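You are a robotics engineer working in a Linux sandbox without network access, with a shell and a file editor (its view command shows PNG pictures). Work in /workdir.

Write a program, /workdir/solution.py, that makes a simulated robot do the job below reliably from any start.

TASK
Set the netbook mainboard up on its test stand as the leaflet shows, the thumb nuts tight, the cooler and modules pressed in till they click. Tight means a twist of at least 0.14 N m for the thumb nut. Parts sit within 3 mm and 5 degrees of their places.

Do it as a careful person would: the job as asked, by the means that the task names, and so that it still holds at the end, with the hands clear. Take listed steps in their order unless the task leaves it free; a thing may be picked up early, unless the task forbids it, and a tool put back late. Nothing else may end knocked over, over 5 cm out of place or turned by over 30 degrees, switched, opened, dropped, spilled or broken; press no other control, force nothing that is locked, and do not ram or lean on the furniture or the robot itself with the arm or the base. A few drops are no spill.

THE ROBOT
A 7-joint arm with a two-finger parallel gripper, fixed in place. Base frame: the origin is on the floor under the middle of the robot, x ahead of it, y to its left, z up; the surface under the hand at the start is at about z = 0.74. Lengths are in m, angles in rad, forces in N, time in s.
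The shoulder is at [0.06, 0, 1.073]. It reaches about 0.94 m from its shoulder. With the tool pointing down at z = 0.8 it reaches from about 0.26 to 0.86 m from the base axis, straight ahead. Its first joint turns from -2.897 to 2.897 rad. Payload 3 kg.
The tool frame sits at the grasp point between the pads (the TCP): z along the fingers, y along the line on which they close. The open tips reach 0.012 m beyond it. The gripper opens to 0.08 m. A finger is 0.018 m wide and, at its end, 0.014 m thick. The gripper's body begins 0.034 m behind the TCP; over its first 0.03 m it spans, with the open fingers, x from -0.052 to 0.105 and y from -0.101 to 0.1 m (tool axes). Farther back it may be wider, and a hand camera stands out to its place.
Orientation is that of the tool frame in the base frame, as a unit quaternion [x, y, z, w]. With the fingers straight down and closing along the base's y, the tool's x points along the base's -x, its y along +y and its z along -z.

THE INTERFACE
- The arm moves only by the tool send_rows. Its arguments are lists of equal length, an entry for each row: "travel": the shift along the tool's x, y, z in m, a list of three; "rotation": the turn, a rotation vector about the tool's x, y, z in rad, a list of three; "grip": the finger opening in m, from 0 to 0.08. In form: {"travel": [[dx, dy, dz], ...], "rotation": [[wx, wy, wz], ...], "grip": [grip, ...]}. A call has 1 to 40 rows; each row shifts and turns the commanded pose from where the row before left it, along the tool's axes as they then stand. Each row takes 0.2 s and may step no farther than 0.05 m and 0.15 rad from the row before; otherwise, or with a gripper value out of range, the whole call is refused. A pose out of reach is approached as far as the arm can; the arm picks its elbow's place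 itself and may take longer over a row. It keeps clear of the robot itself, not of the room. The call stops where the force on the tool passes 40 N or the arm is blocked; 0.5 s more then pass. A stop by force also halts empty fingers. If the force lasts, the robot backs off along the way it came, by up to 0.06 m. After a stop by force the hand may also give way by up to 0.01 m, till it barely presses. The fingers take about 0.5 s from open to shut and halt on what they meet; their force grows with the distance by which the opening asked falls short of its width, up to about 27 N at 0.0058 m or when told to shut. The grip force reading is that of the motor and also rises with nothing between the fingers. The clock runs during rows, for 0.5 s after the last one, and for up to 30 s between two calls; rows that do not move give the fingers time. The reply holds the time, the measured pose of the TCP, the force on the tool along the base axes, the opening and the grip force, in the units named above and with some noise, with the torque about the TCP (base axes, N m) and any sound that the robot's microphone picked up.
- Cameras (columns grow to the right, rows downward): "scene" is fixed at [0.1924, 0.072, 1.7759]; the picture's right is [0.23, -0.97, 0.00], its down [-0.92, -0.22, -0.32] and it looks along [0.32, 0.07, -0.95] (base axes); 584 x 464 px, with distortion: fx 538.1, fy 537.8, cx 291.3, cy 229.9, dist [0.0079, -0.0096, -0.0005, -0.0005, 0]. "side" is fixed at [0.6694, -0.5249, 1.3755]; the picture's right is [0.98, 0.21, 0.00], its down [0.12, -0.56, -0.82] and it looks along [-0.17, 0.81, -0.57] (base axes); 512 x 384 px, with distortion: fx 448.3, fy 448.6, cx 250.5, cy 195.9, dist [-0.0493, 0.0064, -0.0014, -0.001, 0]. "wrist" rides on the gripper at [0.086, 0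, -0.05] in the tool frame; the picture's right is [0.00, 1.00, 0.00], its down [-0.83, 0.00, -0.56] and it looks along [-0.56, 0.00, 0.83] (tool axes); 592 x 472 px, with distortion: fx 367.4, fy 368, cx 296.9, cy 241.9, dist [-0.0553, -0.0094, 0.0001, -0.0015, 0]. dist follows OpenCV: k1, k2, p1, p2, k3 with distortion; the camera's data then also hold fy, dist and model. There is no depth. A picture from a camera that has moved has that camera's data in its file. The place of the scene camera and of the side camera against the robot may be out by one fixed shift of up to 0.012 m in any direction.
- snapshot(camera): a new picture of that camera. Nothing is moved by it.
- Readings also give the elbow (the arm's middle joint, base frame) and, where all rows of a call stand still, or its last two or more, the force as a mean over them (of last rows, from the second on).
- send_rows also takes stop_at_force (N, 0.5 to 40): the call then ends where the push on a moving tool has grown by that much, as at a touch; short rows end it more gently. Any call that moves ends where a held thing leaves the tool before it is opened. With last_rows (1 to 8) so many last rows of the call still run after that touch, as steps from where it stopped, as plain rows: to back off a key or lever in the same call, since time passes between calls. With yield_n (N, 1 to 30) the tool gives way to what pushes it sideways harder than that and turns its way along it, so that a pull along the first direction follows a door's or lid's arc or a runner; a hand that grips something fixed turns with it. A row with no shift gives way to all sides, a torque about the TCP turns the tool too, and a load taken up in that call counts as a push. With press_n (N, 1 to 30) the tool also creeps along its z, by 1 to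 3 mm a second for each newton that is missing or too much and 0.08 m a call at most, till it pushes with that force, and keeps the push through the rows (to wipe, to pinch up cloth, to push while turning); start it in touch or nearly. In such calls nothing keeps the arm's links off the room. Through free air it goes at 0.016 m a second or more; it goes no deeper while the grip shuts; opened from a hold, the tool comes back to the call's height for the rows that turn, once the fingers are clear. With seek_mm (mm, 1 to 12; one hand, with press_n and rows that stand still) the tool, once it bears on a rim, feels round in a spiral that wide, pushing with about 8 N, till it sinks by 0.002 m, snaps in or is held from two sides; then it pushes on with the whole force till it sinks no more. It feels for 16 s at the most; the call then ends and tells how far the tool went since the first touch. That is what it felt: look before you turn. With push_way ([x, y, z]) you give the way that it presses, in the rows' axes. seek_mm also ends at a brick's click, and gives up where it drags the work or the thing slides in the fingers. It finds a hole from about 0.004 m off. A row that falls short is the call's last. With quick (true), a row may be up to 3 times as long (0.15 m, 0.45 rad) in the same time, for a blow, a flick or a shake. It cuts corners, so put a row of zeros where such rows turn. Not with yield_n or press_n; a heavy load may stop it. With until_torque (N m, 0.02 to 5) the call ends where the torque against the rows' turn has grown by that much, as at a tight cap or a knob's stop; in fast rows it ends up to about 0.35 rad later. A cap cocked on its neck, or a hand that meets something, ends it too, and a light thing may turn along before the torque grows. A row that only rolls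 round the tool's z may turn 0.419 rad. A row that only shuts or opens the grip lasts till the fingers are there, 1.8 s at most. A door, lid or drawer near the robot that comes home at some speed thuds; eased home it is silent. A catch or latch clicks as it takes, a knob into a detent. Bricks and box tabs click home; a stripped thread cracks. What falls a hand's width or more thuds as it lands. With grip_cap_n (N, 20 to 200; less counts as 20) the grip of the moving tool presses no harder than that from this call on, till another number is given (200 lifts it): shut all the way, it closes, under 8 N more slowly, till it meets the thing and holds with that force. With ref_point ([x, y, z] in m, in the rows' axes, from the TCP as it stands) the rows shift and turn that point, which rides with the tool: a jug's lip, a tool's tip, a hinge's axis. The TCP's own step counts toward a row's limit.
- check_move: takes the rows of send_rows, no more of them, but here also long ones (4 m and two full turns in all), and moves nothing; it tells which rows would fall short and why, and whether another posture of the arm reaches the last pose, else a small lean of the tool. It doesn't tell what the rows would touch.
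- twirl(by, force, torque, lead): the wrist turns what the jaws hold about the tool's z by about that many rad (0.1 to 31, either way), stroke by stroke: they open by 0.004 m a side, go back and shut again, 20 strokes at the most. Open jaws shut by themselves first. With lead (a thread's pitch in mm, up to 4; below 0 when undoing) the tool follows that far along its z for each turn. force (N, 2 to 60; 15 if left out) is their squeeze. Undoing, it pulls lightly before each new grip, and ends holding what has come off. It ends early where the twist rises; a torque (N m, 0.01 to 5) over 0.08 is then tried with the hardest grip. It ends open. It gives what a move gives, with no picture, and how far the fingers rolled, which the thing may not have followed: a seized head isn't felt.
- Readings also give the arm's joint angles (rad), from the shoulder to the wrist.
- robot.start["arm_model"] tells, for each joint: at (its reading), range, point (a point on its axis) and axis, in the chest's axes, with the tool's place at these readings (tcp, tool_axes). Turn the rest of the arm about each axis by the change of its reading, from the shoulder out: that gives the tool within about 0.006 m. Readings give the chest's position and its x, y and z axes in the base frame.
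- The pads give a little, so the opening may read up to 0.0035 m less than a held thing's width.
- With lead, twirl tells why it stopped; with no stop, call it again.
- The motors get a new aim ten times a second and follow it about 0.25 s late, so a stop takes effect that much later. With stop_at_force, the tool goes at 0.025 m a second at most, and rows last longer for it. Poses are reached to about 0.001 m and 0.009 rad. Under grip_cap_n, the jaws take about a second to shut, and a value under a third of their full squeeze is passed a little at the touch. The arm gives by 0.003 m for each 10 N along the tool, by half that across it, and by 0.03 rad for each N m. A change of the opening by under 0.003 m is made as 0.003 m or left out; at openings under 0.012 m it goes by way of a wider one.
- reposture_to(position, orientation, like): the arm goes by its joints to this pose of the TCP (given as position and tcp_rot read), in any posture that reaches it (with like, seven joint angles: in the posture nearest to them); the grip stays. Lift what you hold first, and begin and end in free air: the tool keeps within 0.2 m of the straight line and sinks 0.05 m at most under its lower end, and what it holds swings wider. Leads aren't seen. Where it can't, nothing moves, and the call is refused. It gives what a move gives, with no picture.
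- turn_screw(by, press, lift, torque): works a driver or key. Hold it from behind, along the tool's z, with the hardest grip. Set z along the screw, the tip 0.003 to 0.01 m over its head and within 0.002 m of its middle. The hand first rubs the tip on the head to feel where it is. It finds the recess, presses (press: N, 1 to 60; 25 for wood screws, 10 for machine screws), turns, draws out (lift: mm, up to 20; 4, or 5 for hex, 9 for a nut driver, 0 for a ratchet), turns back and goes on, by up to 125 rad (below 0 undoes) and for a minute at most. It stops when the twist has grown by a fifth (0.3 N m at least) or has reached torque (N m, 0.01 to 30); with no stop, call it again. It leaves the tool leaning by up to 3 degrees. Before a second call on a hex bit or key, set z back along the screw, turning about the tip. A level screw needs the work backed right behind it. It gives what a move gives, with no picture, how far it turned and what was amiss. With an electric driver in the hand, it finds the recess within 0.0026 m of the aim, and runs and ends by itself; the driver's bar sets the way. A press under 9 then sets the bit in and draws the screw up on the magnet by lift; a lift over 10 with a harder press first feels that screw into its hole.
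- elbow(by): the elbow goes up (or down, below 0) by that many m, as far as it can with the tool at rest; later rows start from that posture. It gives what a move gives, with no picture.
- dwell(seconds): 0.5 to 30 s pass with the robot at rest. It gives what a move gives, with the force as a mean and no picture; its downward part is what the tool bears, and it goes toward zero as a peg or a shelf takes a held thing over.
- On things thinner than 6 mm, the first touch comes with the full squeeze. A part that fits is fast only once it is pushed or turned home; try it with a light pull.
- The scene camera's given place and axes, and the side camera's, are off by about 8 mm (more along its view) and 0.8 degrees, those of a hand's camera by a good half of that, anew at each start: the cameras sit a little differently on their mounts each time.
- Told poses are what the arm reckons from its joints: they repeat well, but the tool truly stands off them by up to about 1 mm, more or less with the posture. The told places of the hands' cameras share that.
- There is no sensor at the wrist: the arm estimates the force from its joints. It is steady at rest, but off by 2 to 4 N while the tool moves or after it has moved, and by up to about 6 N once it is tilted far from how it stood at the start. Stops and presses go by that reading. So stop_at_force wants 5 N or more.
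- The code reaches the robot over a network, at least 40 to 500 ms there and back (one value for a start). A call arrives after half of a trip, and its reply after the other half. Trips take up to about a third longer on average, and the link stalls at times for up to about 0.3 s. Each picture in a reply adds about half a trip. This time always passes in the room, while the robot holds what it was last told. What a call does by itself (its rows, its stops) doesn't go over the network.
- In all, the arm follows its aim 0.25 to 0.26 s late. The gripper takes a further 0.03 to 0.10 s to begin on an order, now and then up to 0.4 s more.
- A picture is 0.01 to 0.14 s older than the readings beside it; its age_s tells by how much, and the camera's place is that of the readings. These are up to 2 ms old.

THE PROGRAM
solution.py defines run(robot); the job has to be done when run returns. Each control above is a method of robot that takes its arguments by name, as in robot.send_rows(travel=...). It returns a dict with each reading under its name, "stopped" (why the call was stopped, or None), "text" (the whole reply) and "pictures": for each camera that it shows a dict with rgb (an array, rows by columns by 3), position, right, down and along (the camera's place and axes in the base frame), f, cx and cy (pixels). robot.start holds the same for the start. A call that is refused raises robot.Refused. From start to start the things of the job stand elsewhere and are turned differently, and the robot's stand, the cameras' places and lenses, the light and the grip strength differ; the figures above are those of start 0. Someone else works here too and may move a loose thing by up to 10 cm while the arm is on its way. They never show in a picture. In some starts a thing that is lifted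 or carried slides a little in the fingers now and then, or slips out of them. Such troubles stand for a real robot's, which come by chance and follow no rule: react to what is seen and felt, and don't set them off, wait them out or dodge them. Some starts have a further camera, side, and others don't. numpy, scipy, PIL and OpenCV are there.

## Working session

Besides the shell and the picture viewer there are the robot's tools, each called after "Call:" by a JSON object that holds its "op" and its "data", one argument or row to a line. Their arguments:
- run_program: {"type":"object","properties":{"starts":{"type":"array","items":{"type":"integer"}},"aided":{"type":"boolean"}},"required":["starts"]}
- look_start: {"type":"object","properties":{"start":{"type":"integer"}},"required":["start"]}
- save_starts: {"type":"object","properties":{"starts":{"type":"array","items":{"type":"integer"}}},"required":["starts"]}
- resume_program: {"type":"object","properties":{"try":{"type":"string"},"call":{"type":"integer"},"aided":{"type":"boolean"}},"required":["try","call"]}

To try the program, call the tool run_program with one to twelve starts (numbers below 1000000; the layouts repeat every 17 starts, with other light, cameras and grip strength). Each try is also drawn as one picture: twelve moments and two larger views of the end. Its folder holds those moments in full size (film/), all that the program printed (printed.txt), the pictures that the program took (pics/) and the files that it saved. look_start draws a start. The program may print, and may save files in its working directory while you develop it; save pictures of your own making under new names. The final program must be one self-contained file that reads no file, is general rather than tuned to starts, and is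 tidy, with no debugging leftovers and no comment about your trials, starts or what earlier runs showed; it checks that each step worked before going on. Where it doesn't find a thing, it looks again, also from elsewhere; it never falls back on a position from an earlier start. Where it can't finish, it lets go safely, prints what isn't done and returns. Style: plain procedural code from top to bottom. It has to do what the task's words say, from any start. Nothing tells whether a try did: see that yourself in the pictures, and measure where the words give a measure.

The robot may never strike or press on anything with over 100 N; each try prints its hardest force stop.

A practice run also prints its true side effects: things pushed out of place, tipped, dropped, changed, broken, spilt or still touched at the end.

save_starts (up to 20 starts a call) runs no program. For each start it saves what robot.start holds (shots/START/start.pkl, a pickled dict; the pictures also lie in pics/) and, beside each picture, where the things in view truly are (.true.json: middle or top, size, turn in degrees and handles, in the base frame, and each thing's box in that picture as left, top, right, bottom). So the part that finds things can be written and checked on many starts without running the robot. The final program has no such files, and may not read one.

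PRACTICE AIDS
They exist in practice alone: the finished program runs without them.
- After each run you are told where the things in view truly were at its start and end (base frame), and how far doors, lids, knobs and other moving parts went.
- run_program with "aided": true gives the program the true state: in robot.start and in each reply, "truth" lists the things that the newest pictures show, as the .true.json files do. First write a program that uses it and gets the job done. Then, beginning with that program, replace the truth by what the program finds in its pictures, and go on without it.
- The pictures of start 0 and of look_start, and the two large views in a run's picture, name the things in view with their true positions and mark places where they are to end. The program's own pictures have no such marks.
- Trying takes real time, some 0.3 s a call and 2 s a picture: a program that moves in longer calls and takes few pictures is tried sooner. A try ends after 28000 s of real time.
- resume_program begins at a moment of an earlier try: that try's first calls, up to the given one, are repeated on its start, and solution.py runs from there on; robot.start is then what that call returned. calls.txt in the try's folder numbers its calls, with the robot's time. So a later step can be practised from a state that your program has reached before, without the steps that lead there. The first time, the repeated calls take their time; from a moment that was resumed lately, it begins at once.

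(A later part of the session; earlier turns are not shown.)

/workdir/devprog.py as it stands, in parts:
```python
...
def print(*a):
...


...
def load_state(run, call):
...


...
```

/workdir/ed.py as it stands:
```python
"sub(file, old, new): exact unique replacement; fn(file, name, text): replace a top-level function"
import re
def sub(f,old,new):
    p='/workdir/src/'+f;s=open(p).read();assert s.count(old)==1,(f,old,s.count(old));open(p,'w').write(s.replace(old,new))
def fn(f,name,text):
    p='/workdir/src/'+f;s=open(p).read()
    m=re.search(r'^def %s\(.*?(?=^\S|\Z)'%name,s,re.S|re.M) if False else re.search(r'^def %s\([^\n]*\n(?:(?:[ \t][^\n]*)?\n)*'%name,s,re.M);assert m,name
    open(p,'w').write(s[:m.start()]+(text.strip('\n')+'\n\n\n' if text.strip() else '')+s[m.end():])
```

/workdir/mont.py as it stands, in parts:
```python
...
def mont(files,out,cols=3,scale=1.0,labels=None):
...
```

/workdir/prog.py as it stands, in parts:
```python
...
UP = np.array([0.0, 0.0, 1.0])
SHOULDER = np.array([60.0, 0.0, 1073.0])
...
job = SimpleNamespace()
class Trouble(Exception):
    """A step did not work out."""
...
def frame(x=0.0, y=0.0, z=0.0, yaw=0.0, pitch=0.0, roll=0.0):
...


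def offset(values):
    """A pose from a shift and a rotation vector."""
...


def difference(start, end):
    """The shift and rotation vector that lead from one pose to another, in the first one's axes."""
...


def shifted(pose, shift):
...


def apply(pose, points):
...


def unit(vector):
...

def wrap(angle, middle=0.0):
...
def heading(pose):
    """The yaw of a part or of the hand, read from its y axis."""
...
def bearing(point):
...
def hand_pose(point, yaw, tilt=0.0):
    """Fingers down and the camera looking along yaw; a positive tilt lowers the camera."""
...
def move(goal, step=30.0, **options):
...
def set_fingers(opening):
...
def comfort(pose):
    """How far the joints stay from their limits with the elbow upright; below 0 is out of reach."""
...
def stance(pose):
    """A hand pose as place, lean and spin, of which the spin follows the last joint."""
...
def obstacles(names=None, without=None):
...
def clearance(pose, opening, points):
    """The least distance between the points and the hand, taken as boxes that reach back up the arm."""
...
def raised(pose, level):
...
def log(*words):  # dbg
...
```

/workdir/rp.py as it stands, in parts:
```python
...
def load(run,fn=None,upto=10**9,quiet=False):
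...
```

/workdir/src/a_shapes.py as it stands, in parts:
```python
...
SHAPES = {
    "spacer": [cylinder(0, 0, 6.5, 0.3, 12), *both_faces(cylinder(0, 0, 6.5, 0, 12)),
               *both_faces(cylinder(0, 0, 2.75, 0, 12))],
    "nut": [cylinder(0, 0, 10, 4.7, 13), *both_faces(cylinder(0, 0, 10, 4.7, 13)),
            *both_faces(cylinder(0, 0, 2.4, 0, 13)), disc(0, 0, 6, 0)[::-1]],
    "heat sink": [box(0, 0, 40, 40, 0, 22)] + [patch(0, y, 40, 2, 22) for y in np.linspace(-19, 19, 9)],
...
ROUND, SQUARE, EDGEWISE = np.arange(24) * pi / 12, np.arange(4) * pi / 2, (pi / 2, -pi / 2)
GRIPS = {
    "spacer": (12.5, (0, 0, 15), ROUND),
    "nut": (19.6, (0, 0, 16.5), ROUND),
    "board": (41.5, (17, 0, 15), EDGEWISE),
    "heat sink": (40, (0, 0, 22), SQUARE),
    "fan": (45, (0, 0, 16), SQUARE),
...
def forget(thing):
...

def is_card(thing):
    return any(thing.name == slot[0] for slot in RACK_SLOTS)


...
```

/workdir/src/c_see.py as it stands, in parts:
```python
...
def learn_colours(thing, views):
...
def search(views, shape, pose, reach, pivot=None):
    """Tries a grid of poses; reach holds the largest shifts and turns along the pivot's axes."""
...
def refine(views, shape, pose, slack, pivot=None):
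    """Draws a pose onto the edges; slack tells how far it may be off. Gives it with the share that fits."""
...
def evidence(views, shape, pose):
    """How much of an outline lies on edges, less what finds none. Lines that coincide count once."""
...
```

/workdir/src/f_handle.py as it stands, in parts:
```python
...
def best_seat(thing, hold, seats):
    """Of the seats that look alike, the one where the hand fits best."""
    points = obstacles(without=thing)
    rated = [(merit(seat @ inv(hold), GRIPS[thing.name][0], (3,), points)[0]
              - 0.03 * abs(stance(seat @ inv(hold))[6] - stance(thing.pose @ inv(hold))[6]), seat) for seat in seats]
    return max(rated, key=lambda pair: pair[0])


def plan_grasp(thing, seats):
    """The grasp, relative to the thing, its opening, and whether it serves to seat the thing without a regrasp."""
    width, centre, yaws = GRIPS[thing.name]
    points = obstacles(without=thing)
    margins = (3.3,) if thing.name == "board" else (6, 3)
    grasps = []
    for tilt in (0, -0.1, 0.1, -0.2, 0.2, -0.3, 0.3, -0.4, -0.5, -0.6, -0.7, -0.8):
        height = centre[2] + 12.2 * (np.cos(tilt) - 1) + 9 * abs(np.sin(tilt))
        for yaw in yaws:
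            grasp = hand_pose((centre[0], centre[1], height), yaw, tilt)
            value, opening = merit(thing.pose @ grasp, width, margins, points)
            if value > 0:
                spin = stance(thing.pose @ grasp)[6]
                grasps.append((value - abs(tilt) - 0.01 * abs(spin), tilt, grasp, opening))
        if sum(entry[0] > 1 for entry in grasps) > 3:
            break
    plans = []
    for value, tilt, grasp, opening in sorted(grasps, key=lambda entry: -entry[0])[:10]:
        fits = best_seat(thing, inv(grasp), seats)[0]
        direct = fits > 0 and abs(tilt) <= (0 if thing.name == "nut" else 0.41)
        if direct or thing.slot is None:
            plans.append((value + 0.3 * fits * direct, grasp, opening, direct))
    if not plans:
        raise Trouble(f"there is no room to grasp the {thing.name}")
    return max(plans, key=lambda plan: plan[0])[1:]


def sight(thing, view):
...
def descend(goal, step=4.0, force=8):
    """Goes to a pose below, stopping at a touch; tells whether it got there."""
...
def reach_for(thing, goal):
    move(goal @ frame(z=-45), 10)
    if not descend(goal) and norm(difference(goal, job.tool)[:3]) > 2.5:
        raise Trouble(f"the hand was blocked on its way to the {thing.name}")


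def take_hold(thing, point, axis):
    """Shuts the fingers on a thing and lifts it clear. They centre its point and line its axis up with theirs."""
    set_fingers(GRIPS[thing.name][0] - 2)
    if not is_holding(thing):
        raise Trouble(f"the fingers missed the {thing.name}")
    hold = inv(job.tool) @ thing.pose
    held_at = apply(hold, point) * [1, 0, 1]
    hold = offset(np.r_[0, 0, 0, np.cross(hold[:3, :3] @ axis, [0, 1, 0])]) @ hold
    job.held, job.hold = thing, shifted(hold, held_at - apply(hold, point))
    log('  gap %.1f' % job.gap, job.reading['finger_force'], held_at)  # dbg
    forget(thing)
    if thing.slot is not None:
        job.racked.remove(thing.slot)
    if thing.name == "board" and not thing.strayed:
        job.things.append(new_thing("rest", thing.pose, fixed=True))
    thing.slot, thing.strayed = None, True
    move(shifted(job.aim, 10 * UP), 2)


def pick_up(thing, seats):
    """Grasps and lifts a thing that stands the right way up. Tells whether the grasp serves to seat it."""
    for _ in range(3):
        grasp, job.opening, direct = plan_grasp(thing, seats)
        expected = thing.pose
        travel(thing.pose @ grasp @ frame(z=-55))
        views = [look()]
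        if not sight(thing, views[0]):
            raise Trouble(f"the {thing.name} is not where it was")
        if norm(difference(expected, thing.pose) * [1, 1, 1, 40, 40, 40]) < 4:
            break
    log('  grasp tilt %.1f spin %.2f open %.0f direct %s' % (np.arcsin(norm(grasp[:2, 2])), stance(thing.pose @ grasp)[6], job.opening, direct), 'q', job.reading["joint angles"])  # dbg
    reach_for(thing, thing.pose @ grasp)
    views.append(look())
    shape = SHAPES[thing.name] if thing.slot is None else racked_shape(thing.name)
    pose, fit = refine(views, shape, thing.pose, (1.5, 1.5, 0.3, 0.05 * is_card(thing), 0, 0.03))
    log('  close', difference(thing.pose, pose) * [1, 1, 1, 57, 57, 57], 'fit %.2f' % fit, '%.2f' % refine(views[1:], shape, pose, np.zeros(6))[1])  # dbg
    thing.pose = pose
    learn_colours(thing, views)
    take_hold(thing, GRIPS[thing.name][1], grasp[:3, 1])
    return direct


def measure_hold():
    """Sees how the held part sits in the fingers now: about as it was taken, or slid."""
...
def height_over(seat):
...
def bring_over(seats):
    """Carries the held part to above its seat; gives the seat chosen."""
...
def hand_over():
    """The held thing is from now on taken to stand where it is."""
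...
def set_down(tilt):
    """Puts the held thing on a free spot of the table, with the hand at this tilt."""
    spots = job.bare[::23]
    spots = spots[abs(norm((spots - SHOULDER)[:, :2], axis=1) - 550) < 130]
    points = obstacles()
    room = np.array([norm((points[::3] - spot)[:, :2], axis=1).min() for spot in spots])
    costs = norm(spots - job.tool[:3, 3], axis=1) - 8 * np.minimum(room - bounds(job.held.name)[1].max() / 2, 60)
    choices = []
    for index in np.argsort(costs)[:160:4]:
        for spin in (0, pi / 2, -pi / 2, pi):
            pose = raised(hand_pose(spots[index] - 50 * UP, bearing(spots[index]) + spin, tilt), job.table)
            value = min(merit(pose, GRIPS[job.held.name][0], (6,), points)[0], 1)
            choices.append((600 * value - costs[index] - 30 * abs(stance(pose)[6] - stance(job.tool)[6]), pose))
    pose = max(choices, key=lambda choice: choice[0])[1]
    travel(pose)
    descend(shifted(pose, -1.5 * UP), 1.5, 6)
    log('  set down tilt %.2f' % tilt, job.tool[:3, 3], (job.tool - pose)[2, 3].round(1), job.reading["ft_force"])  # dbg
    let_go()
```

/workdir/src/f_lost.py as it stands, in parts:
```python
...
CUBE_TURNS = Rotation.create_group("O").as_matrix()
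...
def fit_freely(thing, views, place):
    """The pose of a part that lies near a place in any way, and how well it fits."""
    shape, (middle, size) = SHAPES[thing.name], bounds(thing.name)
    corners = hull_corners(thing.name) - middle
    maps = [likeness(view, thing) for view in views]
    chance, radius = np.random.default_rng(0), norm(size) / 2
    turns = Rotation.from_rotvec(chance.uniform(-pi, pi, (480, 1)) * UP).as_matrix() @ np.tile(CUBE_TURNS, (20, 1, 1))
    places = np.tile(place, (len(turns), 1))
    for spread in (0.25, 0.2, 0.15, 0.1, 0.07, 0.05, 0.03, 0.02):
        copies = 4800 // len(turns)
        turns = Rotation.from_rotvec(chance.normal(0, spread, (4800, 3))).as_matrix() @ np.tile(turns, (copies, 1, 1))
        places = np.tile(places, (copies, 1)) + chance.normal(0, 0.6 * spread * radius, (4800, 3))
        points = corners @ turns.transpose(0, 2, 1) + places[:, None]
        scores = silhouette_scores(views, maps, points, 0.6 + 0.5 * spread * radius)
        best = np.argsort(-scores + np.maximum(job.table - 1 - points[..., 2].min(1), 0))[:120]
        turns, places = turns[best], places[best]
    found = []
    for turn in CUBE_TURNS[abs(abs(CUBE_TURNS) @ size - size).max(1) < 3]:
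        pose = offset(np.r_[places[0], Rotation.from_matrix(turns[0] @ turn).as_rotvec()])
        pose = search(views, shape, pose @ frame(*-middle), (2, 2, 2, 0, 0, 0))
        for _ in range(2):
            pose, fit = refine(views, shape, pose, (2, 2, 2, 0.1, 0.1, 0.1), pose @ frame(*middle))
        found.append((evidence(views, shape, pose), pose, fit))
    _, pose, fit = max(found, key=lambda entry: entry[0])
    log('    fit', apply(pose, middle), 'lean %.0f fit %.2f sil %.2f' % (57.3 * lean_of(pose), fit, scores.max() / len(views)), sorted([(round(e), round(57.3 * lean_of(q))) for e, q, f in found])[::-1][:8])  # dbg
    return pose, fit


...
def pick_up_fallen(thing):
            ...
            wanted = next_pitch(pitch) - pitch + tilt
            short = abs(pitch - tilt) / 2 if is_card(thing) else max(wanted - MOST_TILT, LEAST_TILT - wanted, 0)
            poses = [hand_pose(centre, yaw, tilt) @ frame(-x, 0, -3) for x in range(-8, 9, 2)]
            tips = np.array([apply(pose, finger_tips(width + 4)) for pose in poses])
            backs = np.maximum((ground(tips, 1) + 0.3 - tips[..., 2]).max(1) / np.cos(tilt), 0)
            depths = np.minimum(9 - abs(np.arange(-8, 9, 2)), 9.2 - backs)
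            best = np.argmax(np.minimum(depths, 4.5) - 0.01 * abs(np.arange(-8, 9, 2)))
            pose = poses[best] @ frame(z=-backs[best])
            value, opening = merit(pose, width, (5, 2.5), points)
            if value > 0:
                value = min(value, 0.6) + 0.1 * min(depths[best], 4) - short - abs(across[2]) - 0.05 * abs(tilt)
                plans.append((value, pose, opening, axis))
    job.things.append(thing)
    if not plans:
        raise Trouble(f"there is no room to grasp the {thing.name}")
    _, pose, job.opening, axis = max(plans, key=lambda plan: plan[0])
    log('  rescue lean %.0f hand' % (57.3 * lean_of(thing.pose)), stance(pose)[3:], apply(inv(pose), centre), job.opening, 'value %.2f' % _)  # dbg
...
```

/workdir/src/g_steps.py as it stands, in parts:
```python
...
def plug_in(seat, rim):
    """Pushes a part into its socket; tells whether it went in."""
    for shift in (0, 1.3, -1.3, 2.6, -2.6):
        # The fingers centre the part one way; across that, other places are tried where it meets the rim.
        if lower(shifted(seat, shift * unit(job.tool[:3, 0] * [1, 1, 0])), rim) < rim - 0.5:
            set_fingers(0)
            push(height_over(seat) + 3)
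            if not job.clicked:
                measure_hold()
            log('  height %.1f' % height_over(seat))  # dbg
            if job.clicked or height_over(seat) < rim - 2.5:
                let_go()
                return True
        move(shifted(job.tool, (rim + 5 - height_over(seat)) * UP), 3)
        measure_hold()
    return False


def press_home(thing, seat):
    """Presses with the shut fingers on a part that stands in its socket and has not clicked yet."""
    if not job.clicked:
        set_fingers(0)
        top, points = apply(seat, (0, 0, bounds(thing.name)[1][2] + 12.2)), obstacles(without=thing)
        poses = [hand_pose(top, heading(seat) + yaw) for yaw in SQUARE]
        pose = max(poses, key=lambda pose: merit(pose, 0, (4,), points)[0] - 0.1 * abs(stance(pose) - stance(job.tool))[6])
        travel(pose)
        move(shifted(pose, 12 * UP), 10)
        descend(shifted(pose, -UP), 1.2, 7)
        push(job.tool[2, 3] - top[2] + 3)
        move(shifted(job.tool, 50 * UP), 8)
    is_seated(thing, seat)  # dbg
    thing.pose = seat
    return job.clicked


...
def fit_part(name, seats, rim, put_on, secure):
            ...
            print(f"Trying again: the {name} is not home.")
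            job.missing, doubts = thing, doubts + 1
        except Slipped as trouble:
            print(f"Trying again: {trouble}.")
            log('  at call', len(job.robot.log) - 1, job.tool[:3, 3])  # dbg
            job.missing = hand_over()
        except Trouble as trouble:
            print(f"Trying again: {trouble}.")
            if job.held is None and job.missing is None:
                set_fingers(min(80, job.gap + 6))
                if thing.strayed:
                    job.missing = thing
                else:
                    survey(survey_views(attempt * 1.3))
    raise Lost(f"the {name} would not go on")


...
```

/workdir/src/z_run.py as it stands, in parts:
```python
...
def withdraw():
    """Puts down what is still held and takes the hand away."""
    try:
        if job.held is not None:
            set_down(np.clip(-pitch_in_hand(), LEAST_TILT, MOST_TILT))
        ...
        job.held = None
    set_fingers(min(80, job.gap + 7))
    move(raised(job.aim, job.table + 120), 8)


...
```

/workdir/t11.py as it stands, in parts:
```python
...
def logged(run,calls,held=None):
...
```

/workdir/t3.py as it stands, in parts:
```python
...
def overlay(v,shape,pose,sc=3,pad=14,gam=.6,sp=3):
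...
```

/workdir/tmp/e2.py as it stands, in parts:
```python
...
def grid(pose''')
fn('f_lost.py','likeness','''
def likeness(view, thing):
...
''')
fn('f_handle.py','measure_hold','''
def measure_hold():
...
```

```bash
cd /workdir && cat > t10.py <<'E'
from t11 import *
load_state('025_start43',451)
th=[t for t in job.things if t.name=='nut' and not t.fixed][0];pr(apply(inv(job.stand),th.pose[:3,3]), th.pose[:3,3])
lf=[t for t in job.things if t.name=='leaflet'][0];pr('nut in leaflet frame',apply(inv(lf.pose),th.pose[:3,3]), 'bearing rel leaflet',bearing(th.pose[:3,3])-heading(lf.pose))
b=bearing(th.pose[:3,3]);pts=obstacles(without=th);pts=pts[norm(pts-th.pose[:3,3],axis=1)<330]
res=[]
for tilt in (-.85,-.7,-.55,-.4,0.3,.4,.55):
 for side in (0,.1,-.1,.2,-.2,.3,-.3):
  for rel in np.arange(48)*pi/24:
    pose=hand_pose(th.pose[:3,3]+UP*(16.5+12.2*(np.cos(tilt)-1)+9*abs(np.sin(tilt))),b+rel,tilt)@frame(roll=side)
    c=min(comfort(pose),comfort(shifted(pose,60*UP)))
    if c>-.1:
        r=clearance(pose,26,pts)
        if r>-3: res.append((tilt,side,round(wrap(rel),2),round(c,2),round(r,1)))
for r in res: pr(r)
E
python3 t10.py; grep -n "clock" -A14 runs/025_start53/out.txt | head -40; grep -n "clock" -A14 runs/025_start46/out.txt | head -30
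```

```text
[229.6 175.9  -8. ] [881.  301.8 740.7]
nut in leaflet frame [252.  -28.6   0. ] bearing rel leaflet 1.0808438455631326
(-0.7, 0, np.float64(-3.01), np.float64(0.03), np.float64(-3.0))
(-0.7, 0, np.float64(-2.62), np.float64(-0.09), np.float64(8.9))
(-0.7, 0, np.float64(-2.49), np.float64(-0.09), np.float64(8.2))
(-0.7, -0.1, np.float64(-2.49), np.float64(-0.01), np.float64(8.2))
(-0.7, -0.1, np.float64(-2.36), np.float64(-0.07), np.float64(8.0))
(-0.7, -0.2, np.float64(-2.75), np.float64(-0.09), np.float64(-0.7))
(-0.7, -0.2, np.float64(-2.49), np.float64(-0.04), np.float64(5.4))
(-0.7, -0.2, np.float64(-2.36), np.float64(-0.0), np.float64(7.2))
(-0.7, -0.2, np.float64(-2.23), np.float64(-0.06), np.float64(7.7))
(-0.7, 0.3, np.float64(2.88), np.float64(0.04), np.float64(-2.6))
(-0.7, -0.3, np.float64(-2.62), np.float64(-0.09), np.float64(-1.1))
(-0.7, -0.3, np.float64(-2.36), np.float64(0.02), np.float64(6.3))
(-0.7, -0.3, np.float64(-2.23), np.float64(0.0), np.float64(7.9))
(-0.7, -0.3, np.float64(-2.09), np.float64(-0.05), np.float64(-0.2))
(-0.55, 0, np.float64(-2.88), np.float64(-0.05), np.float64(-0.6))
(-0.55, 0.1, np.float64(-3.01), np.float64(-0.04), np.float64(-1.1))
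(-0.55, 0.2, np.float64(-3.14), np.float64(-0.03), np.float64(-0.1))
(-0.55, 0.3, np.float64(3.01), np.float64(-0.01), np.float64(-0.3))
(-0.55, 0.3, np.float64(-3.14), np.float64(-0.09), np.float64(7.9))
(-0.55, -0.3, np.float64(-2.62), np.float64(0.02), np.float64(-2.0))
(-0.55, -0.3, np.float64(-2.09), np.float64(-0.06), np.float64(-2.3))
(0.4, 0.3, np.float64(0.79), np.float64(-0.07), np.float64(1.9))
(0.55, 0.2, np.float64(0.79), np.float64(-0.05), np.float64(-0.2))
(0.55, 0.3, np.float64(0.92), np.float64(-0.0), np.float64(6.4))
(0.55, 0.3, np.float64(1.05), np.float64(-0.06), np.float64(5.6))
408:clock battery t 2542 call 1368
409:  sight clock battery [ 0.1  0.8  0.   0.   0.  -0.1] fit 0.62
410-  grasp tilt 0.0 spin 0.61 open 32 direct True q [0.389, 0.648, -0.209, 1.801, 0.234, 0.675, -0.771]
411-  close [ 0.1  1.2 -0.4  1.7  0.  -0.1] fit 0.48 0.45
412-  gap 20.1 19.3 [-0.1 -0.  -0. ]
413-  hold near [-1.  -0.1  0.6  0.  -4.6 -0.4] 23 far [-1.7 -0.4 -0.2] 39 SLID call 1376
414-  lower err [-0.1  0.5] end [-0.   0.7  4.9] F [-0.9, 1.5, 0.4] True
415-  press -0.9 [-4.7, -2.7, 32.6] False
416-  hold near [ 0.3  0.2 -0.2 -0.  -0.3 -0. ] 25 far [-1.4  0.5  1.8] 25  call 1399
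417-  height 4.5
418-  hold near [ 0.3 -0.3  0.  -0.  -0.2  0.1] 27 far [  0.4   1.3 -13. ] 24  call 1401
419-  lower err [-0.3  0.6] end [0.7 0.6 5.7] F [-0.1, 1.4, 0.8] True
420-  hold near [ 0.1  0.3  0.  -0.  -0.4  0. ] 31 far [-3.8  1.5 17. ] 28  call 1409
421-  lower err [0.2 0.4] end [-0.2  0.7  4.6] F [0.9, -0.2, 0.6] True
422-  press -0.1 [-5.2, -4.8, 33.4] False
423-  hold near [ 0.2 -0.2 -0.1 -0.   0.  -0.1] 19 far [ -1.8   0.8 -10.2] 26 SLID call 1431
--
433:Trying again: the clock battery did not go on.
434:clock battery t 2646 call 1466
435-  hold near [-0.   0.4  0.  -0.   1.5  0.1] 31 far [-0.5  0.3  2.4] 32  call 1467
436-  lower err [0.1 0.3] end [-0.1  0.7  5.4] F [-1.6, -0.4, 0.1] True
437-  press -0.1 [-5.0, -3.4, 32.4] False
438-  hold near [-0.5 -0.1  0.3 -0.  -1.6 -0. ] 26 far [-2.4  1.3 -0.1] 27  call 1489
439-  height 4.9
440-  hold near [ 0.7  0.  -0.2 -0.   0.1 -0.1] 32 far [-1.9  2.4 -2.5] 34  call 1491
441-  lower err [ 0.7 -0.5] end [ 0.5 -0.2  6. ] F [-0.8, 1.2, 2.8] True
442-  hold near [-0.1 -0.2 -0.4 -0.   1.1  0.1] 31 far [ 5.2 -2.8 20.8] 26  call 1499
443-  lower err [-0.2  0.5] end [0.  0.4 5.2] F [1.3, 1.2, 1.1] True
444-  press -0.1 [-4.0, -3.0, 34.1] False
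445-  hold near [ 0.1  0.2 -0.2 -0.   2.6 -0.1] 26 far [-3.   1.3  6.5] 29  call 1521
446-  height 5.3
447-  hold near [-0.5 -0.2  0.4  0.  -0.4  0. ] 35 far [-1.5  2.  -8. ] 39  call 1523
448-  lower err [-0.2 -0. ] end [-0.2  0.1  6.2] F [-1.3, 1.3, 2.9] True
--
455:Trying again: the clock battery did not go on.
456:clock battery t 2734 call 1556
457-  hold near [-0.   0.5 -0.3 -0.   1.   0.1] 33 far [-0.3 -0.2  1.6] 33  call 1557
458-  lower err [-0.   0.1] end [-0.3  0.8  5.2] F [-0.4, 0.4, 0.4] True
459-  press -0.2 [-3.1, -2.1, 32.0] False
460-  hold near [ 0.7  0.  -0.1  0.   2.1 -0.1] 19 far [ -4.7   1.9 -11.6] 23  call 1579
217:clock battery t 1654 call 839
218:  sight clock battery [0.  0.5 0.  0.  0.  0.3] fit 0.63
219-  grasp tilt 0.0 spin 0.56 open 32 direct True q [0.278, 0.777, -0.068, 1.552, 0.098, 0.778, -0.623]
220-  close [ 0.1  1.  -0.1  1.5  0.  -0.1] fit 0.47 0.44
221-  gap 20.0 18.3 [ 0.1 -0.  -0.2]
222-  hold near [ 0.8 -0.1  0.2 -0.   0.7  0.1] 39 far [0.2 0.5 1.8] 40  call 847
223-  lower err [0.1 0.2] end [ 0.3 -0.1  4.5] F [-1.1, -0.7, 1.3] True
224-  press -0.4 [-4.8, -2.7, 32.9] False
225-  hold near [-0.6  0.2 -0.6 -0.   0.3  0. ] 12 far [-5.3  1.3 -9.6] 18 SLID call 871
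226-  height 2.8
227-  press -1.3 [-3.7, -1.9, 17.5] True
228-  seated [-0.7  0.1  0.   0.   0.   0. ] fit 0.26
229-The mainboard is set up.
```

```bash
cd /workdir && cat > t10.py <<'E'
from t11 import *
load_state('025_start43',451)
L=pickle.load(open('runs/025_start43/log.pkl','rb'));am=L[0][2]['arm_model'];pr(am)
th=[t for t in job.things if t.name=='nut' and not t.fixed][0]
b=bearing(th.pose[:3,3]);pts=obstacles(without=th);pts=pts[norm(pts-th.pose[:3,3],axis=1)<330]
def terms(pose):
    axis = pose[:3, 2]
    flange = pose[:3, 3] - 207 * axis - SHOULDER
    outward = unit(flange * [1, 1, 0])
    link = unit(outward - axis * (outward @ axis))
    for _ in range(4):
        wrist = flange - 88 * link
        span = norm(wrist)
        outward = unit(wrist * [1, 1, 0])
        bend = np.arccos(np.clip((392.8 ** 2 + span ** 2 - 326.6 ** 2) / (2 * 392.8 * span), -1, 1))
        dip = np.arctan2(-wrist[2], wrist @ outward) + bend + 0.2116
        forearm = outward * np.cos(dip) - UP * np.sin(dip)
        link = unit(forearm - axis * (forearm @ axis))
        link = link if link @ outward > 0 else -link
    roll = np.arccos(np.clip(np.cross(link, axis) @ np.cross(UP, outward), -1, 1))
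    pitch = np.arctan2(forearm @ link, forearm @ axis)
    spin = wrap(np.arctan2(link @ pose[:3, 1], -link @ pose[:3, 0]), -0.785)
    return 'span %.0f roll %.2f pitch %.2f spin %.2f'%(span,roll,pitch,spin)
for tilt in (-.6,-.7,-.8,-.9):
  for rel in (-2.9,-2.75,-2.6,-2.45):
    pose=hand_pose(th.pose[:3,3]+UP*(16.5+12.2*(np.cos(tilt)-1)+9*abs(np.sin(tilt))),b+rel,tilt)
    pr(tilt,rel,terms(pose),'|',terms(shifted(pose,60*UP)),'%.1f'%clearance(pose,26,pts))
E
python3 t10.py
```

```text
{'at': [-0.07871, -0.40038, -0.02112, 2.43456, -0.00908, 1.10636, -0.0939], 'range': [[-2.86234, 2.86234], [-1.72788, 1.72788], [-2.86234, 2.86234], [0.10472, 3.03687], [-2.86234, 2.86234], [-0.57596, 3.12414], [-3.64774, 2.07694]], 'point': [[0.06, 0.0, 0.0], [0.06, 0.0, 0.0], [-0.0628, 0.0097, 0.291], [0.0128, 0.002, 0.3232], [0.3914, -0.0345, 0.2253], [0.3914, -0.0345, 0.2253], [0.4791, -0.0428, 0.1184]], 'axis': [[0.0, 0.0, 1.0], [0.0787, 0.9969, 0.0], [-0.3886, 0.0307, 0.9209], [0.098, 0.9952, 0.0082], [0.8905, -0.084, -0.4471], [0.094, 0.9956, 0.0001], [0.001, 0.0, -1.0]], 'slides': [False, False, False, False, False, False, False], 'tcp': [0.4792, -0.0428, 0.0184], 'tool_axes': [[-1.0, 0.0002, -0.001], [0.0002, 1.0, 0.0], [0.001, 0.0, -1.0]]}
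-0.6 -2.9 span 714 roll 0.34 pitch 0.42 spin -3.65 | span 701 roll 0.35 pitch 0.41 spin -3.66 -0.5
-0.6 -2.75 span 717 roll 0.46 pitch 0.52 spin -3.89 | span 705 roll 0.48 pitch 0.50 spin -3.91 7.6
-0.6 -2.6 span 722 roll 0.52 pitch 0.66 spin 2.23 | span 711 roll 0.56 pitch 0.61 spin 2.18 8.8
-0.6 -2.45 span 729 roll 0.59 pitch 0.76 spin 2.04 | span 718 roll 0.58 pitch 0.77 spin 2.06 8.2
-0.7 -2.9 span 711 roll 0.51 pitch 0.29 spin -3.80 | span 697 roll 0.53 pitch 0.28 spin -3.82 2.6
-0.7 -2.75 span 714 roll 0.66 pitch 0.40 spin 2.22 | span 701 roll 0.68 pitch 0.39 spin 2.19 8.7
-0.7 -2.6 span 718 roll 0.71 pitch 0.55 spin 2.06 | span 706 roll 0.76 pitch 0.52 spin 2.01 8.8
-0.7 -2.45 span 724 roll 0.74 pitch 0.70 spin 1.92 | span 713 roll 0.77 pitch 0.67 spin 1.89 8.2
-0.8 -2.9 span 723 roll 0.39 pitch 0.34 spin -3.63 | span 711 roll 0.47 pitch 0.28 spin -3.72 6.2
-0.8 -2.75 span 719 roll 0.72 pitch 0.40 spin 2.20 | span 704 roll 0.85 pitch 0.35 spin 2.06 8.7
-0.8 -2.6 span 718 roll 0.89 pitch 0.50 spin 1.91 | span 705 roll 0.96 pitch 0.48 spin 1.83 8.8
-0.8 -2.45 span 720 roll 0.90 pitch 0.67 spin 1.79 | span 710 roll 0.96 pitch 0.63 spin 1.72 8.1
-0.9 -2.9 span 717 roll 0.87 pitch 0.18 spin 2.17 | span 717 roll 0.53 pitch 0.27 spin -3.77 1.0
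-0.9 -2.75 span 725 roll 0.84 pitch 0.38 spin 2.11 | span 715 roll 0.87 pitch 0.37 spin 2.07 2.0
-0.9 -2.6 span 719 roll 1.02 pitch 0.50 spin 1.82 | span 706 roll 1.16 pitch 0.46 spin 1.66 1.5
-0.9 -2.45 span 720 roll 1.06 pitch 0.65 spin 1.67 | span 708 roll 1.15 pitch 0.62 spin 1.56 3.7
```

```bash
cd /workdir && cat >> t10.py <<'E'
pr()
for tilt in (-.55,-.62,-.7):
  for rel in (-3.25,-3.1,-3.0,-2.95):
    pose=hand_pose(th.pose[:3,3]+UP*(16.5+12.2*(np.cos(tilt)-1)+9*abs(np.sin(tilt))),b+rel,tilt)
    c=[clearance(pose,26,p[None]) for p in pts[::1] if norm(p-pose[:3,3])<200]; q=np.array([p for p in pts if norm(p-pose[:3,3])<200])
    k=np.argmin(c)
    pr(tilt,rel,terms(pose),'%.1f'%c[k],apply(inv(pose),q[k]))
E
python3 t10.py | tail -12; python3 - <<'E'
import json,glob
for f in glob.glob('/workdir/shots/9/pics/*scene*.true.json')[:1]:
    for t in json.load(open(f)) if isinstance(json.load(open(f)),list) else json.load(open(f)).get('things',[]):
        if 'leaf' in str(t): print(t)
E
ls shots/9 shots/9/pics
```

```text
-0.55 -3.25 span 716 roll 0.13 pitch 0.47 spin -2.93 -16.6 [ -3.6 -85.2 -50.6]
-0.55 -3.1 span 715 roll 0.05 pitch 0.45 spin -3.22 -9.7 [  7.5 -88.7 -43.7]
-0.55 -3.0 span 716 roll 0.17 pitch 0.47 spin -3.41 -5.1 [ 15.2 -89.9 -39.1]
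-0.55 -2.95 span 717 roll 0.22 pitch 0.49 spin -3.50 -2.7 [ 19.  -90.1 -36.7]
-0.62 -3.25 span 711 roll 0.19 pitch 0.33 spin -2.88 -16.6 [ -0.1 -85.2 -50.6]
-0.62 -3.1 span 710 roll 0.07 pitch 0.32 spin -3.24 -9.0 [ 10.5 -88.7 -43. ]
-0.62 -3.0 span 711 roll 0.24 pitch 0.34 spin -3.48 -3.9 [ 17.8 -89.9 -37.9]
-0.62 -2.95 span 712 roll 0.31 pitch 0.36 spin -3.59 -2.3 [ 19.1 -99.7 -36.9]
-0.7 -3.25 span 708 roll 0.28 pitch 0.21 spin -2.80 -16.5 [  4.  -85.2 -50.5]
-0.7 -3.1 span 707 roll 0.12 pitch 0.19 spin -3.28 -8.1 [ 14.  -88.7 -42.1]
-0.7 -3.0 span 709 roll 0.35 pitch 0.23 spin -3.57 -2.7 [ 18.2 -99.3 -38.5]
-0.7 -2.95 span 710 roll 0.44 pitch 0.26 spin -3.70 -1.3 [ 22.  -99.7 -35.3]
shots/9:
pics
start.pkl

shots/9/pics:
000_scene.json
000_scene.png
000_scene.true.json
000_side.json
000_side.png
000_side.true.json
000_wrist.json
000_wrist.png
000_wrist.true.json
```

```bash
cd /workdir && grep -h -B4 "missed" runs/025_start52/out.txt runs/025_start44/out.txt | cut -c1-170; cat runs/025*/out.txt | grep -h "  close" | awk '{print $NF}' | sort -n | tr '\n' ' '; python3 sl.py 025 | cut -c1-200
```

```text
  colour [-1.  1.  0.] 0.97
  sight nut [0.1 0.7 0.  0.  0.  0. ] fit 0.53
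  grasp tilt 0.0 spin -0.10 open 32 direct True q [0.023, 0.108, 0.07, 2.71, -0.031, 0.325, 0.127]
  close [-0.   0.1  0.1  0.   0.   0. ] fit 0.25 0.05
Trying again: the fingers missed the nut.
--
  colour [0. 0. 0.] 0.94
  sight spacer [-0.5  0.   0.   0.   0.  -0. ] fit 0.61
  grasp tilt 0.0 spin 0.11 open 24 direct True q [0.895, 0.819, 0.178, 1.482, -0.171, 0.859, -0.024]
  close [ 0.1 -0.  -0.1  0.   0.  -0.1] fit 0.28 0.06
Trying again: the fingers missed the spacer.
0.05 0.05 0.06 0.09 0.11 0.29 0.29 0.32 0.33 0.35 0.37 0.39 0.39 0.40 0.40 0.41 0.42 0.44 0.44 0.44 0.44 0.45 0.45 0.45 0.46 0.46 0.46 0.46 0.47 0.47 0.47 0.47 0.48 0.48 0.48 0.48 0.49 0.49 0.49 0.49 0.50 0.50 0.50 0.51 0.51 0.51 0.51 0.52 0.52 0.52 0.52 0.53 0.53 0.53 0.53 0.53 0.53 0.53 0.53 0.53 0.54 0.55 0.55 0.55 0.55 0.55 0.56 0.56 0.56 0.56 0.57 0.57 0.57 0.57 0.58 0.58 0.58 0.58 0.59 0.59 0.59 0.59 0.59 0.59 0.59 0.60 0.60 0.60 0.60 0.61 0.61 0.62 0.64 0.65 0.72 0.74 0.75 0.76 025_start41 91 nylon spacer slide [ 0.7 -0.1  0.3] tilt 21 after [ 98. 205.  31.] F 1.4
025_start41 94 nylon spacer slide [ 1.8 -0.4 -0.6] tilt 14 after [ 97. 204.  20.] F 1.4
025_start41 99 nylon spacer slide [ 0.3 -0.5 -0.2] tilt 0 after [ 99. 208.  35.] F 1.2
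025_start41 143 nylon spacer slide [-0.   0.2  0.6] tilt 7 after [198.  94.  28.] F 1.5
025_start41 144 nylon spacer slide [ 1.   0.1 -2.8] tilt 0 after [198.  95.   4.] F 0.9
025_start41 228 thumb nut slide [-1.8 -1.  -0.1] tilt 0 after [-0.  0. -0.] F 0.4
025_start41 243 thumb nut slide [-1.7 -1.  -0.2] tilt 0 after [-0. -0. -0.] F 0.6
025_start41 262 thumb nut slide [-1.8 -0.9  0.1] tilt 0 after [-0.  0.  0.] F 1.4
025_start41 789 clip-on fan slide [ 1.9 -0.8  0.3] tilt 0 after [-166. -138.   20.] F -0.1
025_start43 368 thumb nut slide [ 2.3 -1.   1.7] tilt 0 after [194.  66.  28.] F 0.4
025_start46 131 nylon spacer slide [ 1.4  0.4 -2.3] tilt 0 after [204.  11.   5.] F 0.7
025_start46 287 thumb nut slide [ 0.5  2.  -0.4] tilt 0 after [-232.  -56.   -1.] F 2.7
025_start46 388 thumb nut slide [ 1.2 -1.1  1.2] tilt 0 after [1. 0. 1.] F 1.2
025_start46 666 memory module slide [ 2.  -0.6  5.1] tilt 2 after [ 0.  0. 10.] F -1.8
025_start47 56 SLIP nylon spacer after [148. 150.  33.] lands [-70. -50. -38.] tilt 129
025_start47 81 nylon spacer slide [-0.7  0.7 -0.2] tilt 146 after [-37. -44.  13.] F 1.2
025_start47 511 thumb nut slide [ 2.7  0.2 -0.2] tilt 2 after [-107.  267.   29.] F 1.1
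025_start53 83 SLIP nylon spacer after [ 34. -65.  11.] lands [-18.  33. -20.] tilt 0
025_start53 116 SLIP nylon spacer after [ 38. -71.  18.] lands [-16.  35. -27.] tilt 0
025_start53 862 copper heat sink slide [-0.2  0.4  0.2] tilt 15 after [-129.  332.   33.] F -0.7
025_start53 869 copper heat sink slide [-1.1  0.   0.2] tilt 30 after [-134.  328.   35.] F -2.5
025_start53 956 copper heat sink slide [-0.2  0.4  0.1] tilt 16 after [ 106. -192.   31.] F -1.0
025_start53 963 copper heat sink slide [0.6 0.3 0.9] tilt 34 after [  99. -199.   34.] F -1.7
025_start53 978 copper heat sink slide [-0.1  0.  -1.2] tilt 34 after [ 100. -199.   25.] F 17.3
025_start53 989 copper heat sink slide [-0.5 -0.3 -1.7] tilt 30 after [  96. -201.   29.] F -2.1
025_start53 1008 copper heat sink slide [ 0.1  1.2 -0.3] tilt 29 after [ 125. -172.   45.] F 0.0
025_start53 1021 copper heat sink slide [-1.2  0.7 -0.9] tilt 33 after [ 128. -171.   29.] F 0.6
025_start53 1030 copper heat sink slide [-2.4  0.8 -1.1] tilt 38 after [ 130. -169.   30.] F 2.0
025_start53 1033 copper heat sink slide [-7.8  1.1 11.2] tilt 0 after [  7. -38.   2.] F 0.2
025_start53 1077 SLIP copper heat sink after [ 60. -64.  46.] lands [-20.  21. -58.] tilt 0
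025_start57 136 SLIP netbook mainboard after [119. -86.  18.] lands [-30.  27. -29.] tilt 15
```

```bash
cd /workdir && grep -B3 -A2 -E "close.* 0\.(0.|1.|2.)$" runs/025*/out.txt | grep -E "sight|close|gap|Try" | cut -c6-170
```

```text
025_start41/out.txt-  sight radio card [-0.2  0.2  0.   0.   0.  -0.1] fit 0.45
025_start41/out.txt:  close [ 0.1  0.5  0.   1.  -0.   0.1] fit 0.28 0.05
025_start41/out.txt-  gap 21.7 17.9 [-0.3 -0.   0.2]
025_start44/out.txt-  sight spacer [-0.5  0.   0.   0.   0.  -0. ] fit 0.61
025_start44/out.txt:  close [ 0.1 -0.  -0.1  0.   0.  -0.1] fit 0.28 0.06
025_start44/out.txt-Trying again: the fingers missed the spacer.
025_start46/out.txt-  sight board [-0.4 -0.2  0.   0.   0.  -0.1] fit 0.54
025_start46/out.txt:  close [-0.1  0.1 -0.6  0.   0.  -0.1] fit 0.42 0.29
025_start46/out.txt-  gap 41.3 20.0 [0.2 0.  1.7]
025_start46/out.txt-  sight radio card [-0.  -2.   0.   0.   0.  -0.5] fit 0.39
025_start46/out.txt:  close [-0.2  0.5 -0.5 -0.4  0.   0.3] fit 0.28 0.09
025_start46/out.txt-  gap 21.5 19.4 [-0.  -0.  -0.2]
025_start52/out.txt-  sight nut [0.1 0.7 0.  0.  0.  0. ] fit 0.53
025_start52/out.txt:  close [-0.   0.1  0.1  0.   0.   0. ] fit 0.25 0.05
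025_start52/out.txt-Trying again: the fingers missed the nut.
025_start53/out.txt-  sight heat sink [-2.4 -1.  -0.  -0.  -0.   0.4] fit 0.44
025_start53/out.txt:  close [ 0.5  0.3 -0.3 -0.  -0.   0.1] fit 0.35 0.29
025_start53/out.txt-Trying again: the fingers missed the heat sink.
025_start53/out.txt-  sight radio card [-0.2  1.2  0.   0.   0.   0.1] fit 0.47
025_start53/out.txt:  close [ 0.1  0.2 -0.1 -0.2 -0.  -0.1] fit 0.28 0.11
025_start53/out.txt-  gap 21.4 20.2 [-0.2  0.   0.1]
```

```bash
cd /workdir && cp -r src src_old7 && cat > tmp/e1.py <<'E'
import sys; sys.path.insert(0,'/workdir')
from ed import *
sub('a_shapes.py','''def is_card(thing):''','''def play(thing):
    """How much wider than a part the fingers open: on the board, a socket stands close by."""
    return 4.4 if thing.name == "board" else 6.5


def is_card(thing):''')
fn('f_handle.py','merit','''
def merit(pose, openings, points):
    """How well the hand fits at a pose and on the way down to it (below 0: hardly), and the best of the openings."""
    ease = min(comfort(pose), comfort(shifted(pose, 60 * UP)))
    if ease < 0:
        return ease - 1, openings[0]
    points = points[norm(points - pose[:3, 3], axis=1) < 330]
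    room, opening = max((min(clearance(pose, opening, points), 6 + opening - min(openings)), opening)
                        for opening in openings)
    return min(ease / 0.12, room / 5, 1) * (1 + 0.005 * min(room, 12) + 0.1 * min(ease, 0.4)), min(opening, 80)
''')
sub('f_handle.py','merit(seat @ inv(hold), GRIPS[thing.name][0], (3,), points)[0]','merit(seat @ inv(hold), [GRIPS[thing.name][0] + play(thing)], points)[0]')
fn('f_handle.py','plan_grasp','''
def plan_grasp(thing, seats):
    """The grasp, relative to the thing, its opening, and whether it serves to seat the thing without a regrasp."""
    width, centre, yaws = GRIPS[thing.name]
    points = obstacles(without=thing)
    openings = [width + play(thing)] + [width + 12] * (thing.name != "board")
    grasps = []
    for tilt in (0, -0.1, 0.1, -0.2, 0.2, -0.3, 0.3, -0.4, 0.4, -0.5, 0.5, -0.6, -0.7, -0.8):
        height = centre[2] + 12.2 * (np.cos(tilt) - 1) + 9 * abs(np.sin(tilt))
        for yaw in np.arange(0, 2 * pi, 0.06) if yaws is ROUND and abs(tilt) > 0.45 else yaws:
            grasp = hand_pose((centre[0], centre[1], height), yaw, tilt)
            value, opening = merit(thing.pose @ grasp, openings, points)
            if value > -0.9:
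                spin = stance(thing.pose @ grasp)[6]
                grasps.append((value - (value < 0) - abs(tilt) - 0.01 * abs(spin), tilt, grasp, opening))
        if sum(entry[0] > 1 - abs(tilt) for entry in grasps) > 3:
            break
    plans = []
    for value, tilt, grasp, opening in sorted(grasps, key=lambda entry: -entry[0])[:10]:
        fits = best_seat(thing, inv(grasp), seats)[0]
        direct = fits > 0 and abs(tilt) <= (0 if thing.name == "nut" else 0.41)
        if direct or not is_card(thing):
            plans.append((value + 0.3 * fits * direct, grasp, opening, direct))
    if not plans:
        raise Trouble(f"there is no room to grasp the {thing.name}")
    return max(plans, key=lambda plan: plan[0])[1:]
''')
sub('f_handle.py','''    if not descend(goal) and norm(difference(goal, job.tool)[:3]) > 2.5:''','''    if not descend(goal) and norm(difference(goal, job.tool)[:3]) > 3.5:''')
sub('f_handle.py','''    thing.pose = pose
    learn_colours(thing, views)
''','''    if thing.slot is None and refine(views[1:], shape, pose, np.zeros(6))[1] < 0.15:
        raise Trouble(f"the {thing.name} is not between the fingers")
    thing.pose = pose
    learn_colours(thing, views)
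''')
fn('f_handle.py','let_go','''
def back_off():
    """Opens the fingers a little if they press on something, and rises clear of everything."""
    if job.reading["finger_force"] > 8 or job.gap < job.opening - 1:
        set_fingers(min(80, job.gap + 5))
    move(raised(job.aim, job.table + 80), 8)


def let_go():
    """Takes the load off, opens a little and rises."""
    move(job.tool, loaded=True)
    thing = hand_over()
    set_fingers(min(80, GRIPS[thing.name][0] + play(thing)))
    move(shifted(job.aim, 55 * UP), 8)
''')
sub('f_handle.py','''    if job.reading["finger_force"] > 8 or job.gap < job.opening - 1:''','''    if job.reading["finger_force"] > 4:''')
sub('f_handle.py','merit(pose, GRIPS[job.held.name][0], (6,), points)[0]','merit(pose, [GRIPS[job.held.name][0] + 12], points)[0]')
sub('f_lost.py','merit(pose, width, (5, 2.5), points)','merit(pose, [width + 5, width + 10], points)')
sub('g_steps.py','merit(pose, 0, (4,), points)','merit(pose, [8], points)')
sub('f_lost.py','''    forget(thing)
    set_fingers(80)
''','''    forget(thing)
    back_off()
    set_fingers(80)
''')
sub('f_lost.py','''    for turn in CUBE_TURNS[abs(abs(CUBE_TURNS) @ size - size).max(1) < 3]:
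        pose = offset(np.r_[places[0], Rotation.from_matrix(turns[0] @ turn).as_rotvec()])
''','''    for turn in CUBE_TURNS[abs(abs(CUBE_TURNS) @ size - size).max(1) < 3]:
        pose = offset(np.r_[places[0], Rotation.from_matrix(turns[0] @ turn).as_rotvec()])
        if thing.name == "board" and pose[2, 2] < -0.5:
            continue
''')
sub('g_steps.py','''            if job.held is None and job.missing is None:
                set_fingers(min(80, job.gap + 6))
''','''            if job.held is None and job.missing is None:
                back_off()
''')
sub('z_run.py','''    set_fingers(min(80, job.gap + 7))
    move(raised(job.aim, job.table + 120), 8)''','''    back_off()
    move(raised(job.aim, job.table + 120), 8)''')
sub('g_steps.py','''            if not job.clicked:
                measure_hold()
''','')
sub('g_steps.py','''        move(shifted(job.tool, (rim + 5 - height_over(seat)) * UP), 3)
        measure_hold()
''','''        move(shifted(job.tool, (rim + 5 - height_over(seat)) * UP), 3)
        bring_over([seat])
''')
E
python3 tmp/e1.py && ./build && cat > t10.py <<'E'
from t11 import *
import time
load_state('025_start43',451)
th=[t for t in job.things if t.name=='nut' and not t.fixed][0]
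t=time.time();g,o,d=plan_grasp(th,[job.board@frame(-66,-42)@frame(yaw=y) for y in ROUND]);pr(stance(th.pose@g),o,d,merit(th.pose@g,[o],obstacles(without=th)),time.time()-t)
name='clock battery';shape=SHAPES[name];ims=[]
for run,c,cs in (('025_start53',1367,[1376,1467]),('025_start46',838,[847]),('025_start41',990,[999])):
    load_state(run,c)
    th=[t for t in job.things if t.name==name][0]
    for v in logged(run,cs,held=th):
        tool=v.tool
        hold=inv(hand_pose((0,0,22),pi/2)) 
        if (tool@hold@inv(job.board@frame(-66,0,0,pi/2)))[0,0]<0: hold=inv(hand_pose((0,0,22),-pi/2))
        e=tool@hold
        piv=e@frame(z=18); piv[:3,:3]=tool[:3,:3]
        o=[]
        for r in np.arange(-.15,.16,.05):
            g=piv@frame(roll=r)@inv(piv)@e
            g=search([v],shape,g,(2.5,0,0,0,0,0),tool)
            p,f=refine([v],shape,g,(.7,.4,.4,.05,.02,.01),piv)
            o.append((evidence([v],shape,p),p))
            pr(run,'%.2f'%r,difference(tool,p@inv(hold))*[1,1,1,57,57,57],'%.1f'%o[-1][0])
        ims.append(overlay(v,shape,max(o,key=lambda a:a[0])[1],420,pad=12))
mont(ims,'tmp/a.png',4,1)
E
python3 t10.py
```

```text
[881.  301.8 760.1   0.3  -0.5   0.    3.3] 31.6 False (np.float64(-0.4550849648556481), 31.6) 0.286984920501709
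025_start53 -0.15 [-2.2 -0.8 -0.2 -7.  -1.2 -0.2] 37.6
025_start53 -0.10 [-2.1 -0.7 -0.2 -6.1 -1.5 -0.2] 38.0
025_start53 -0.05 [-2.2 -0.6 -0.2 -5.1 -1.3 -0.3] 38.0
025_start53 0.00 [-2.3 -0.2 -0.2  1.1 -0.9 -0.1] 39.8
025_start53 0.05 [-2.5  0.  -0.   3.9 -0.7 -0.2] 39.3
025_start53 0.10 [-2.1  0.3 -0.2  9.  -1.3 -0. ] 50.0
025_start53 0.15 [-2.1  0.4 -0.2  9.1 -1.3 -0. ] 49.9
025_start53 -0.15 [-2.3 -0.6 -0.2 -7.4 -1.  -0.1] 32.3
025_start53 -0.10 [-2.3 -0.5 -0.2 -6.4 -1.  -0.2] 32.7
025_start53 -0.05 [-2.3 -0.2 -0.2 -2.5 -1.2 -0.1] 32.1
025_start53 0.00 [-2.2 -0.  -0.3  0.5 -1.4 -0.1] 34.0
025_start53 0.05 [-2.2  0.3 -0.3  3.9 -1.6 -0.2] 34.7
025_start53 0.10 [-2.1  0.6 -0.3  8.5 -1.9 -0.1] 43.2
025_start53 0.15 [-2.2  0.6 -0.3  8.5 -1.9 -0. ] 43.3
025_start46 -0.15 [ 0.8 -0.7  0.1 -8.  -0.8  0. ] 31.0
025_start46 -0.10 [ 0.8 -0.4  0.1 -4.3 -0.5  0. ] 32.6
025_start46 -0.05 [ 0.7 -0.1  0.1 -0.1 -0.3  0.1] 39.6
025_start46 0.00 [ 0.7 -0.1  0.1 -0.1 -0.3  0.1] 39.4
025_start46 0.05 [ 0.7 -0.1  0.1  0.  -0.3  0.1] 39.3
025_start46 0.10 [ 0.7  0.2  0.1  4.5 -0.3  0.2] 30.8
025_start46 0.15 [ 0.7  0.4  0.1  7.7 -0.5  0.1] 30.1
025_start41 -0.15 [-0.3 -1.2 -0.1 -7.7  0.3 -0. ] 25.4
025_start41 -0.10 [-0.3 -1.  -0.1 -5.3  0.4  0. ] 26.6
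025_start41 -0.05 [-0.4 -0.9 -0.1 -3.7  0.5 -0. ] 26.8
025_start41 0.00 [-0.3 -0.7 -0.1  0.2  0.6  0. ] 36.2
025_start41 0.05 [-0.3 -0.7 -0.1  0.3  0.6  0. ] 36.2
025_start41 0.10 [-0.1 -0.7 -0.2  0.2  0.5 -0. ] 36.2
025_start41 0.15 [-0.2 -0.4 -0.1  5.   0.1  0.1] 26.4
```

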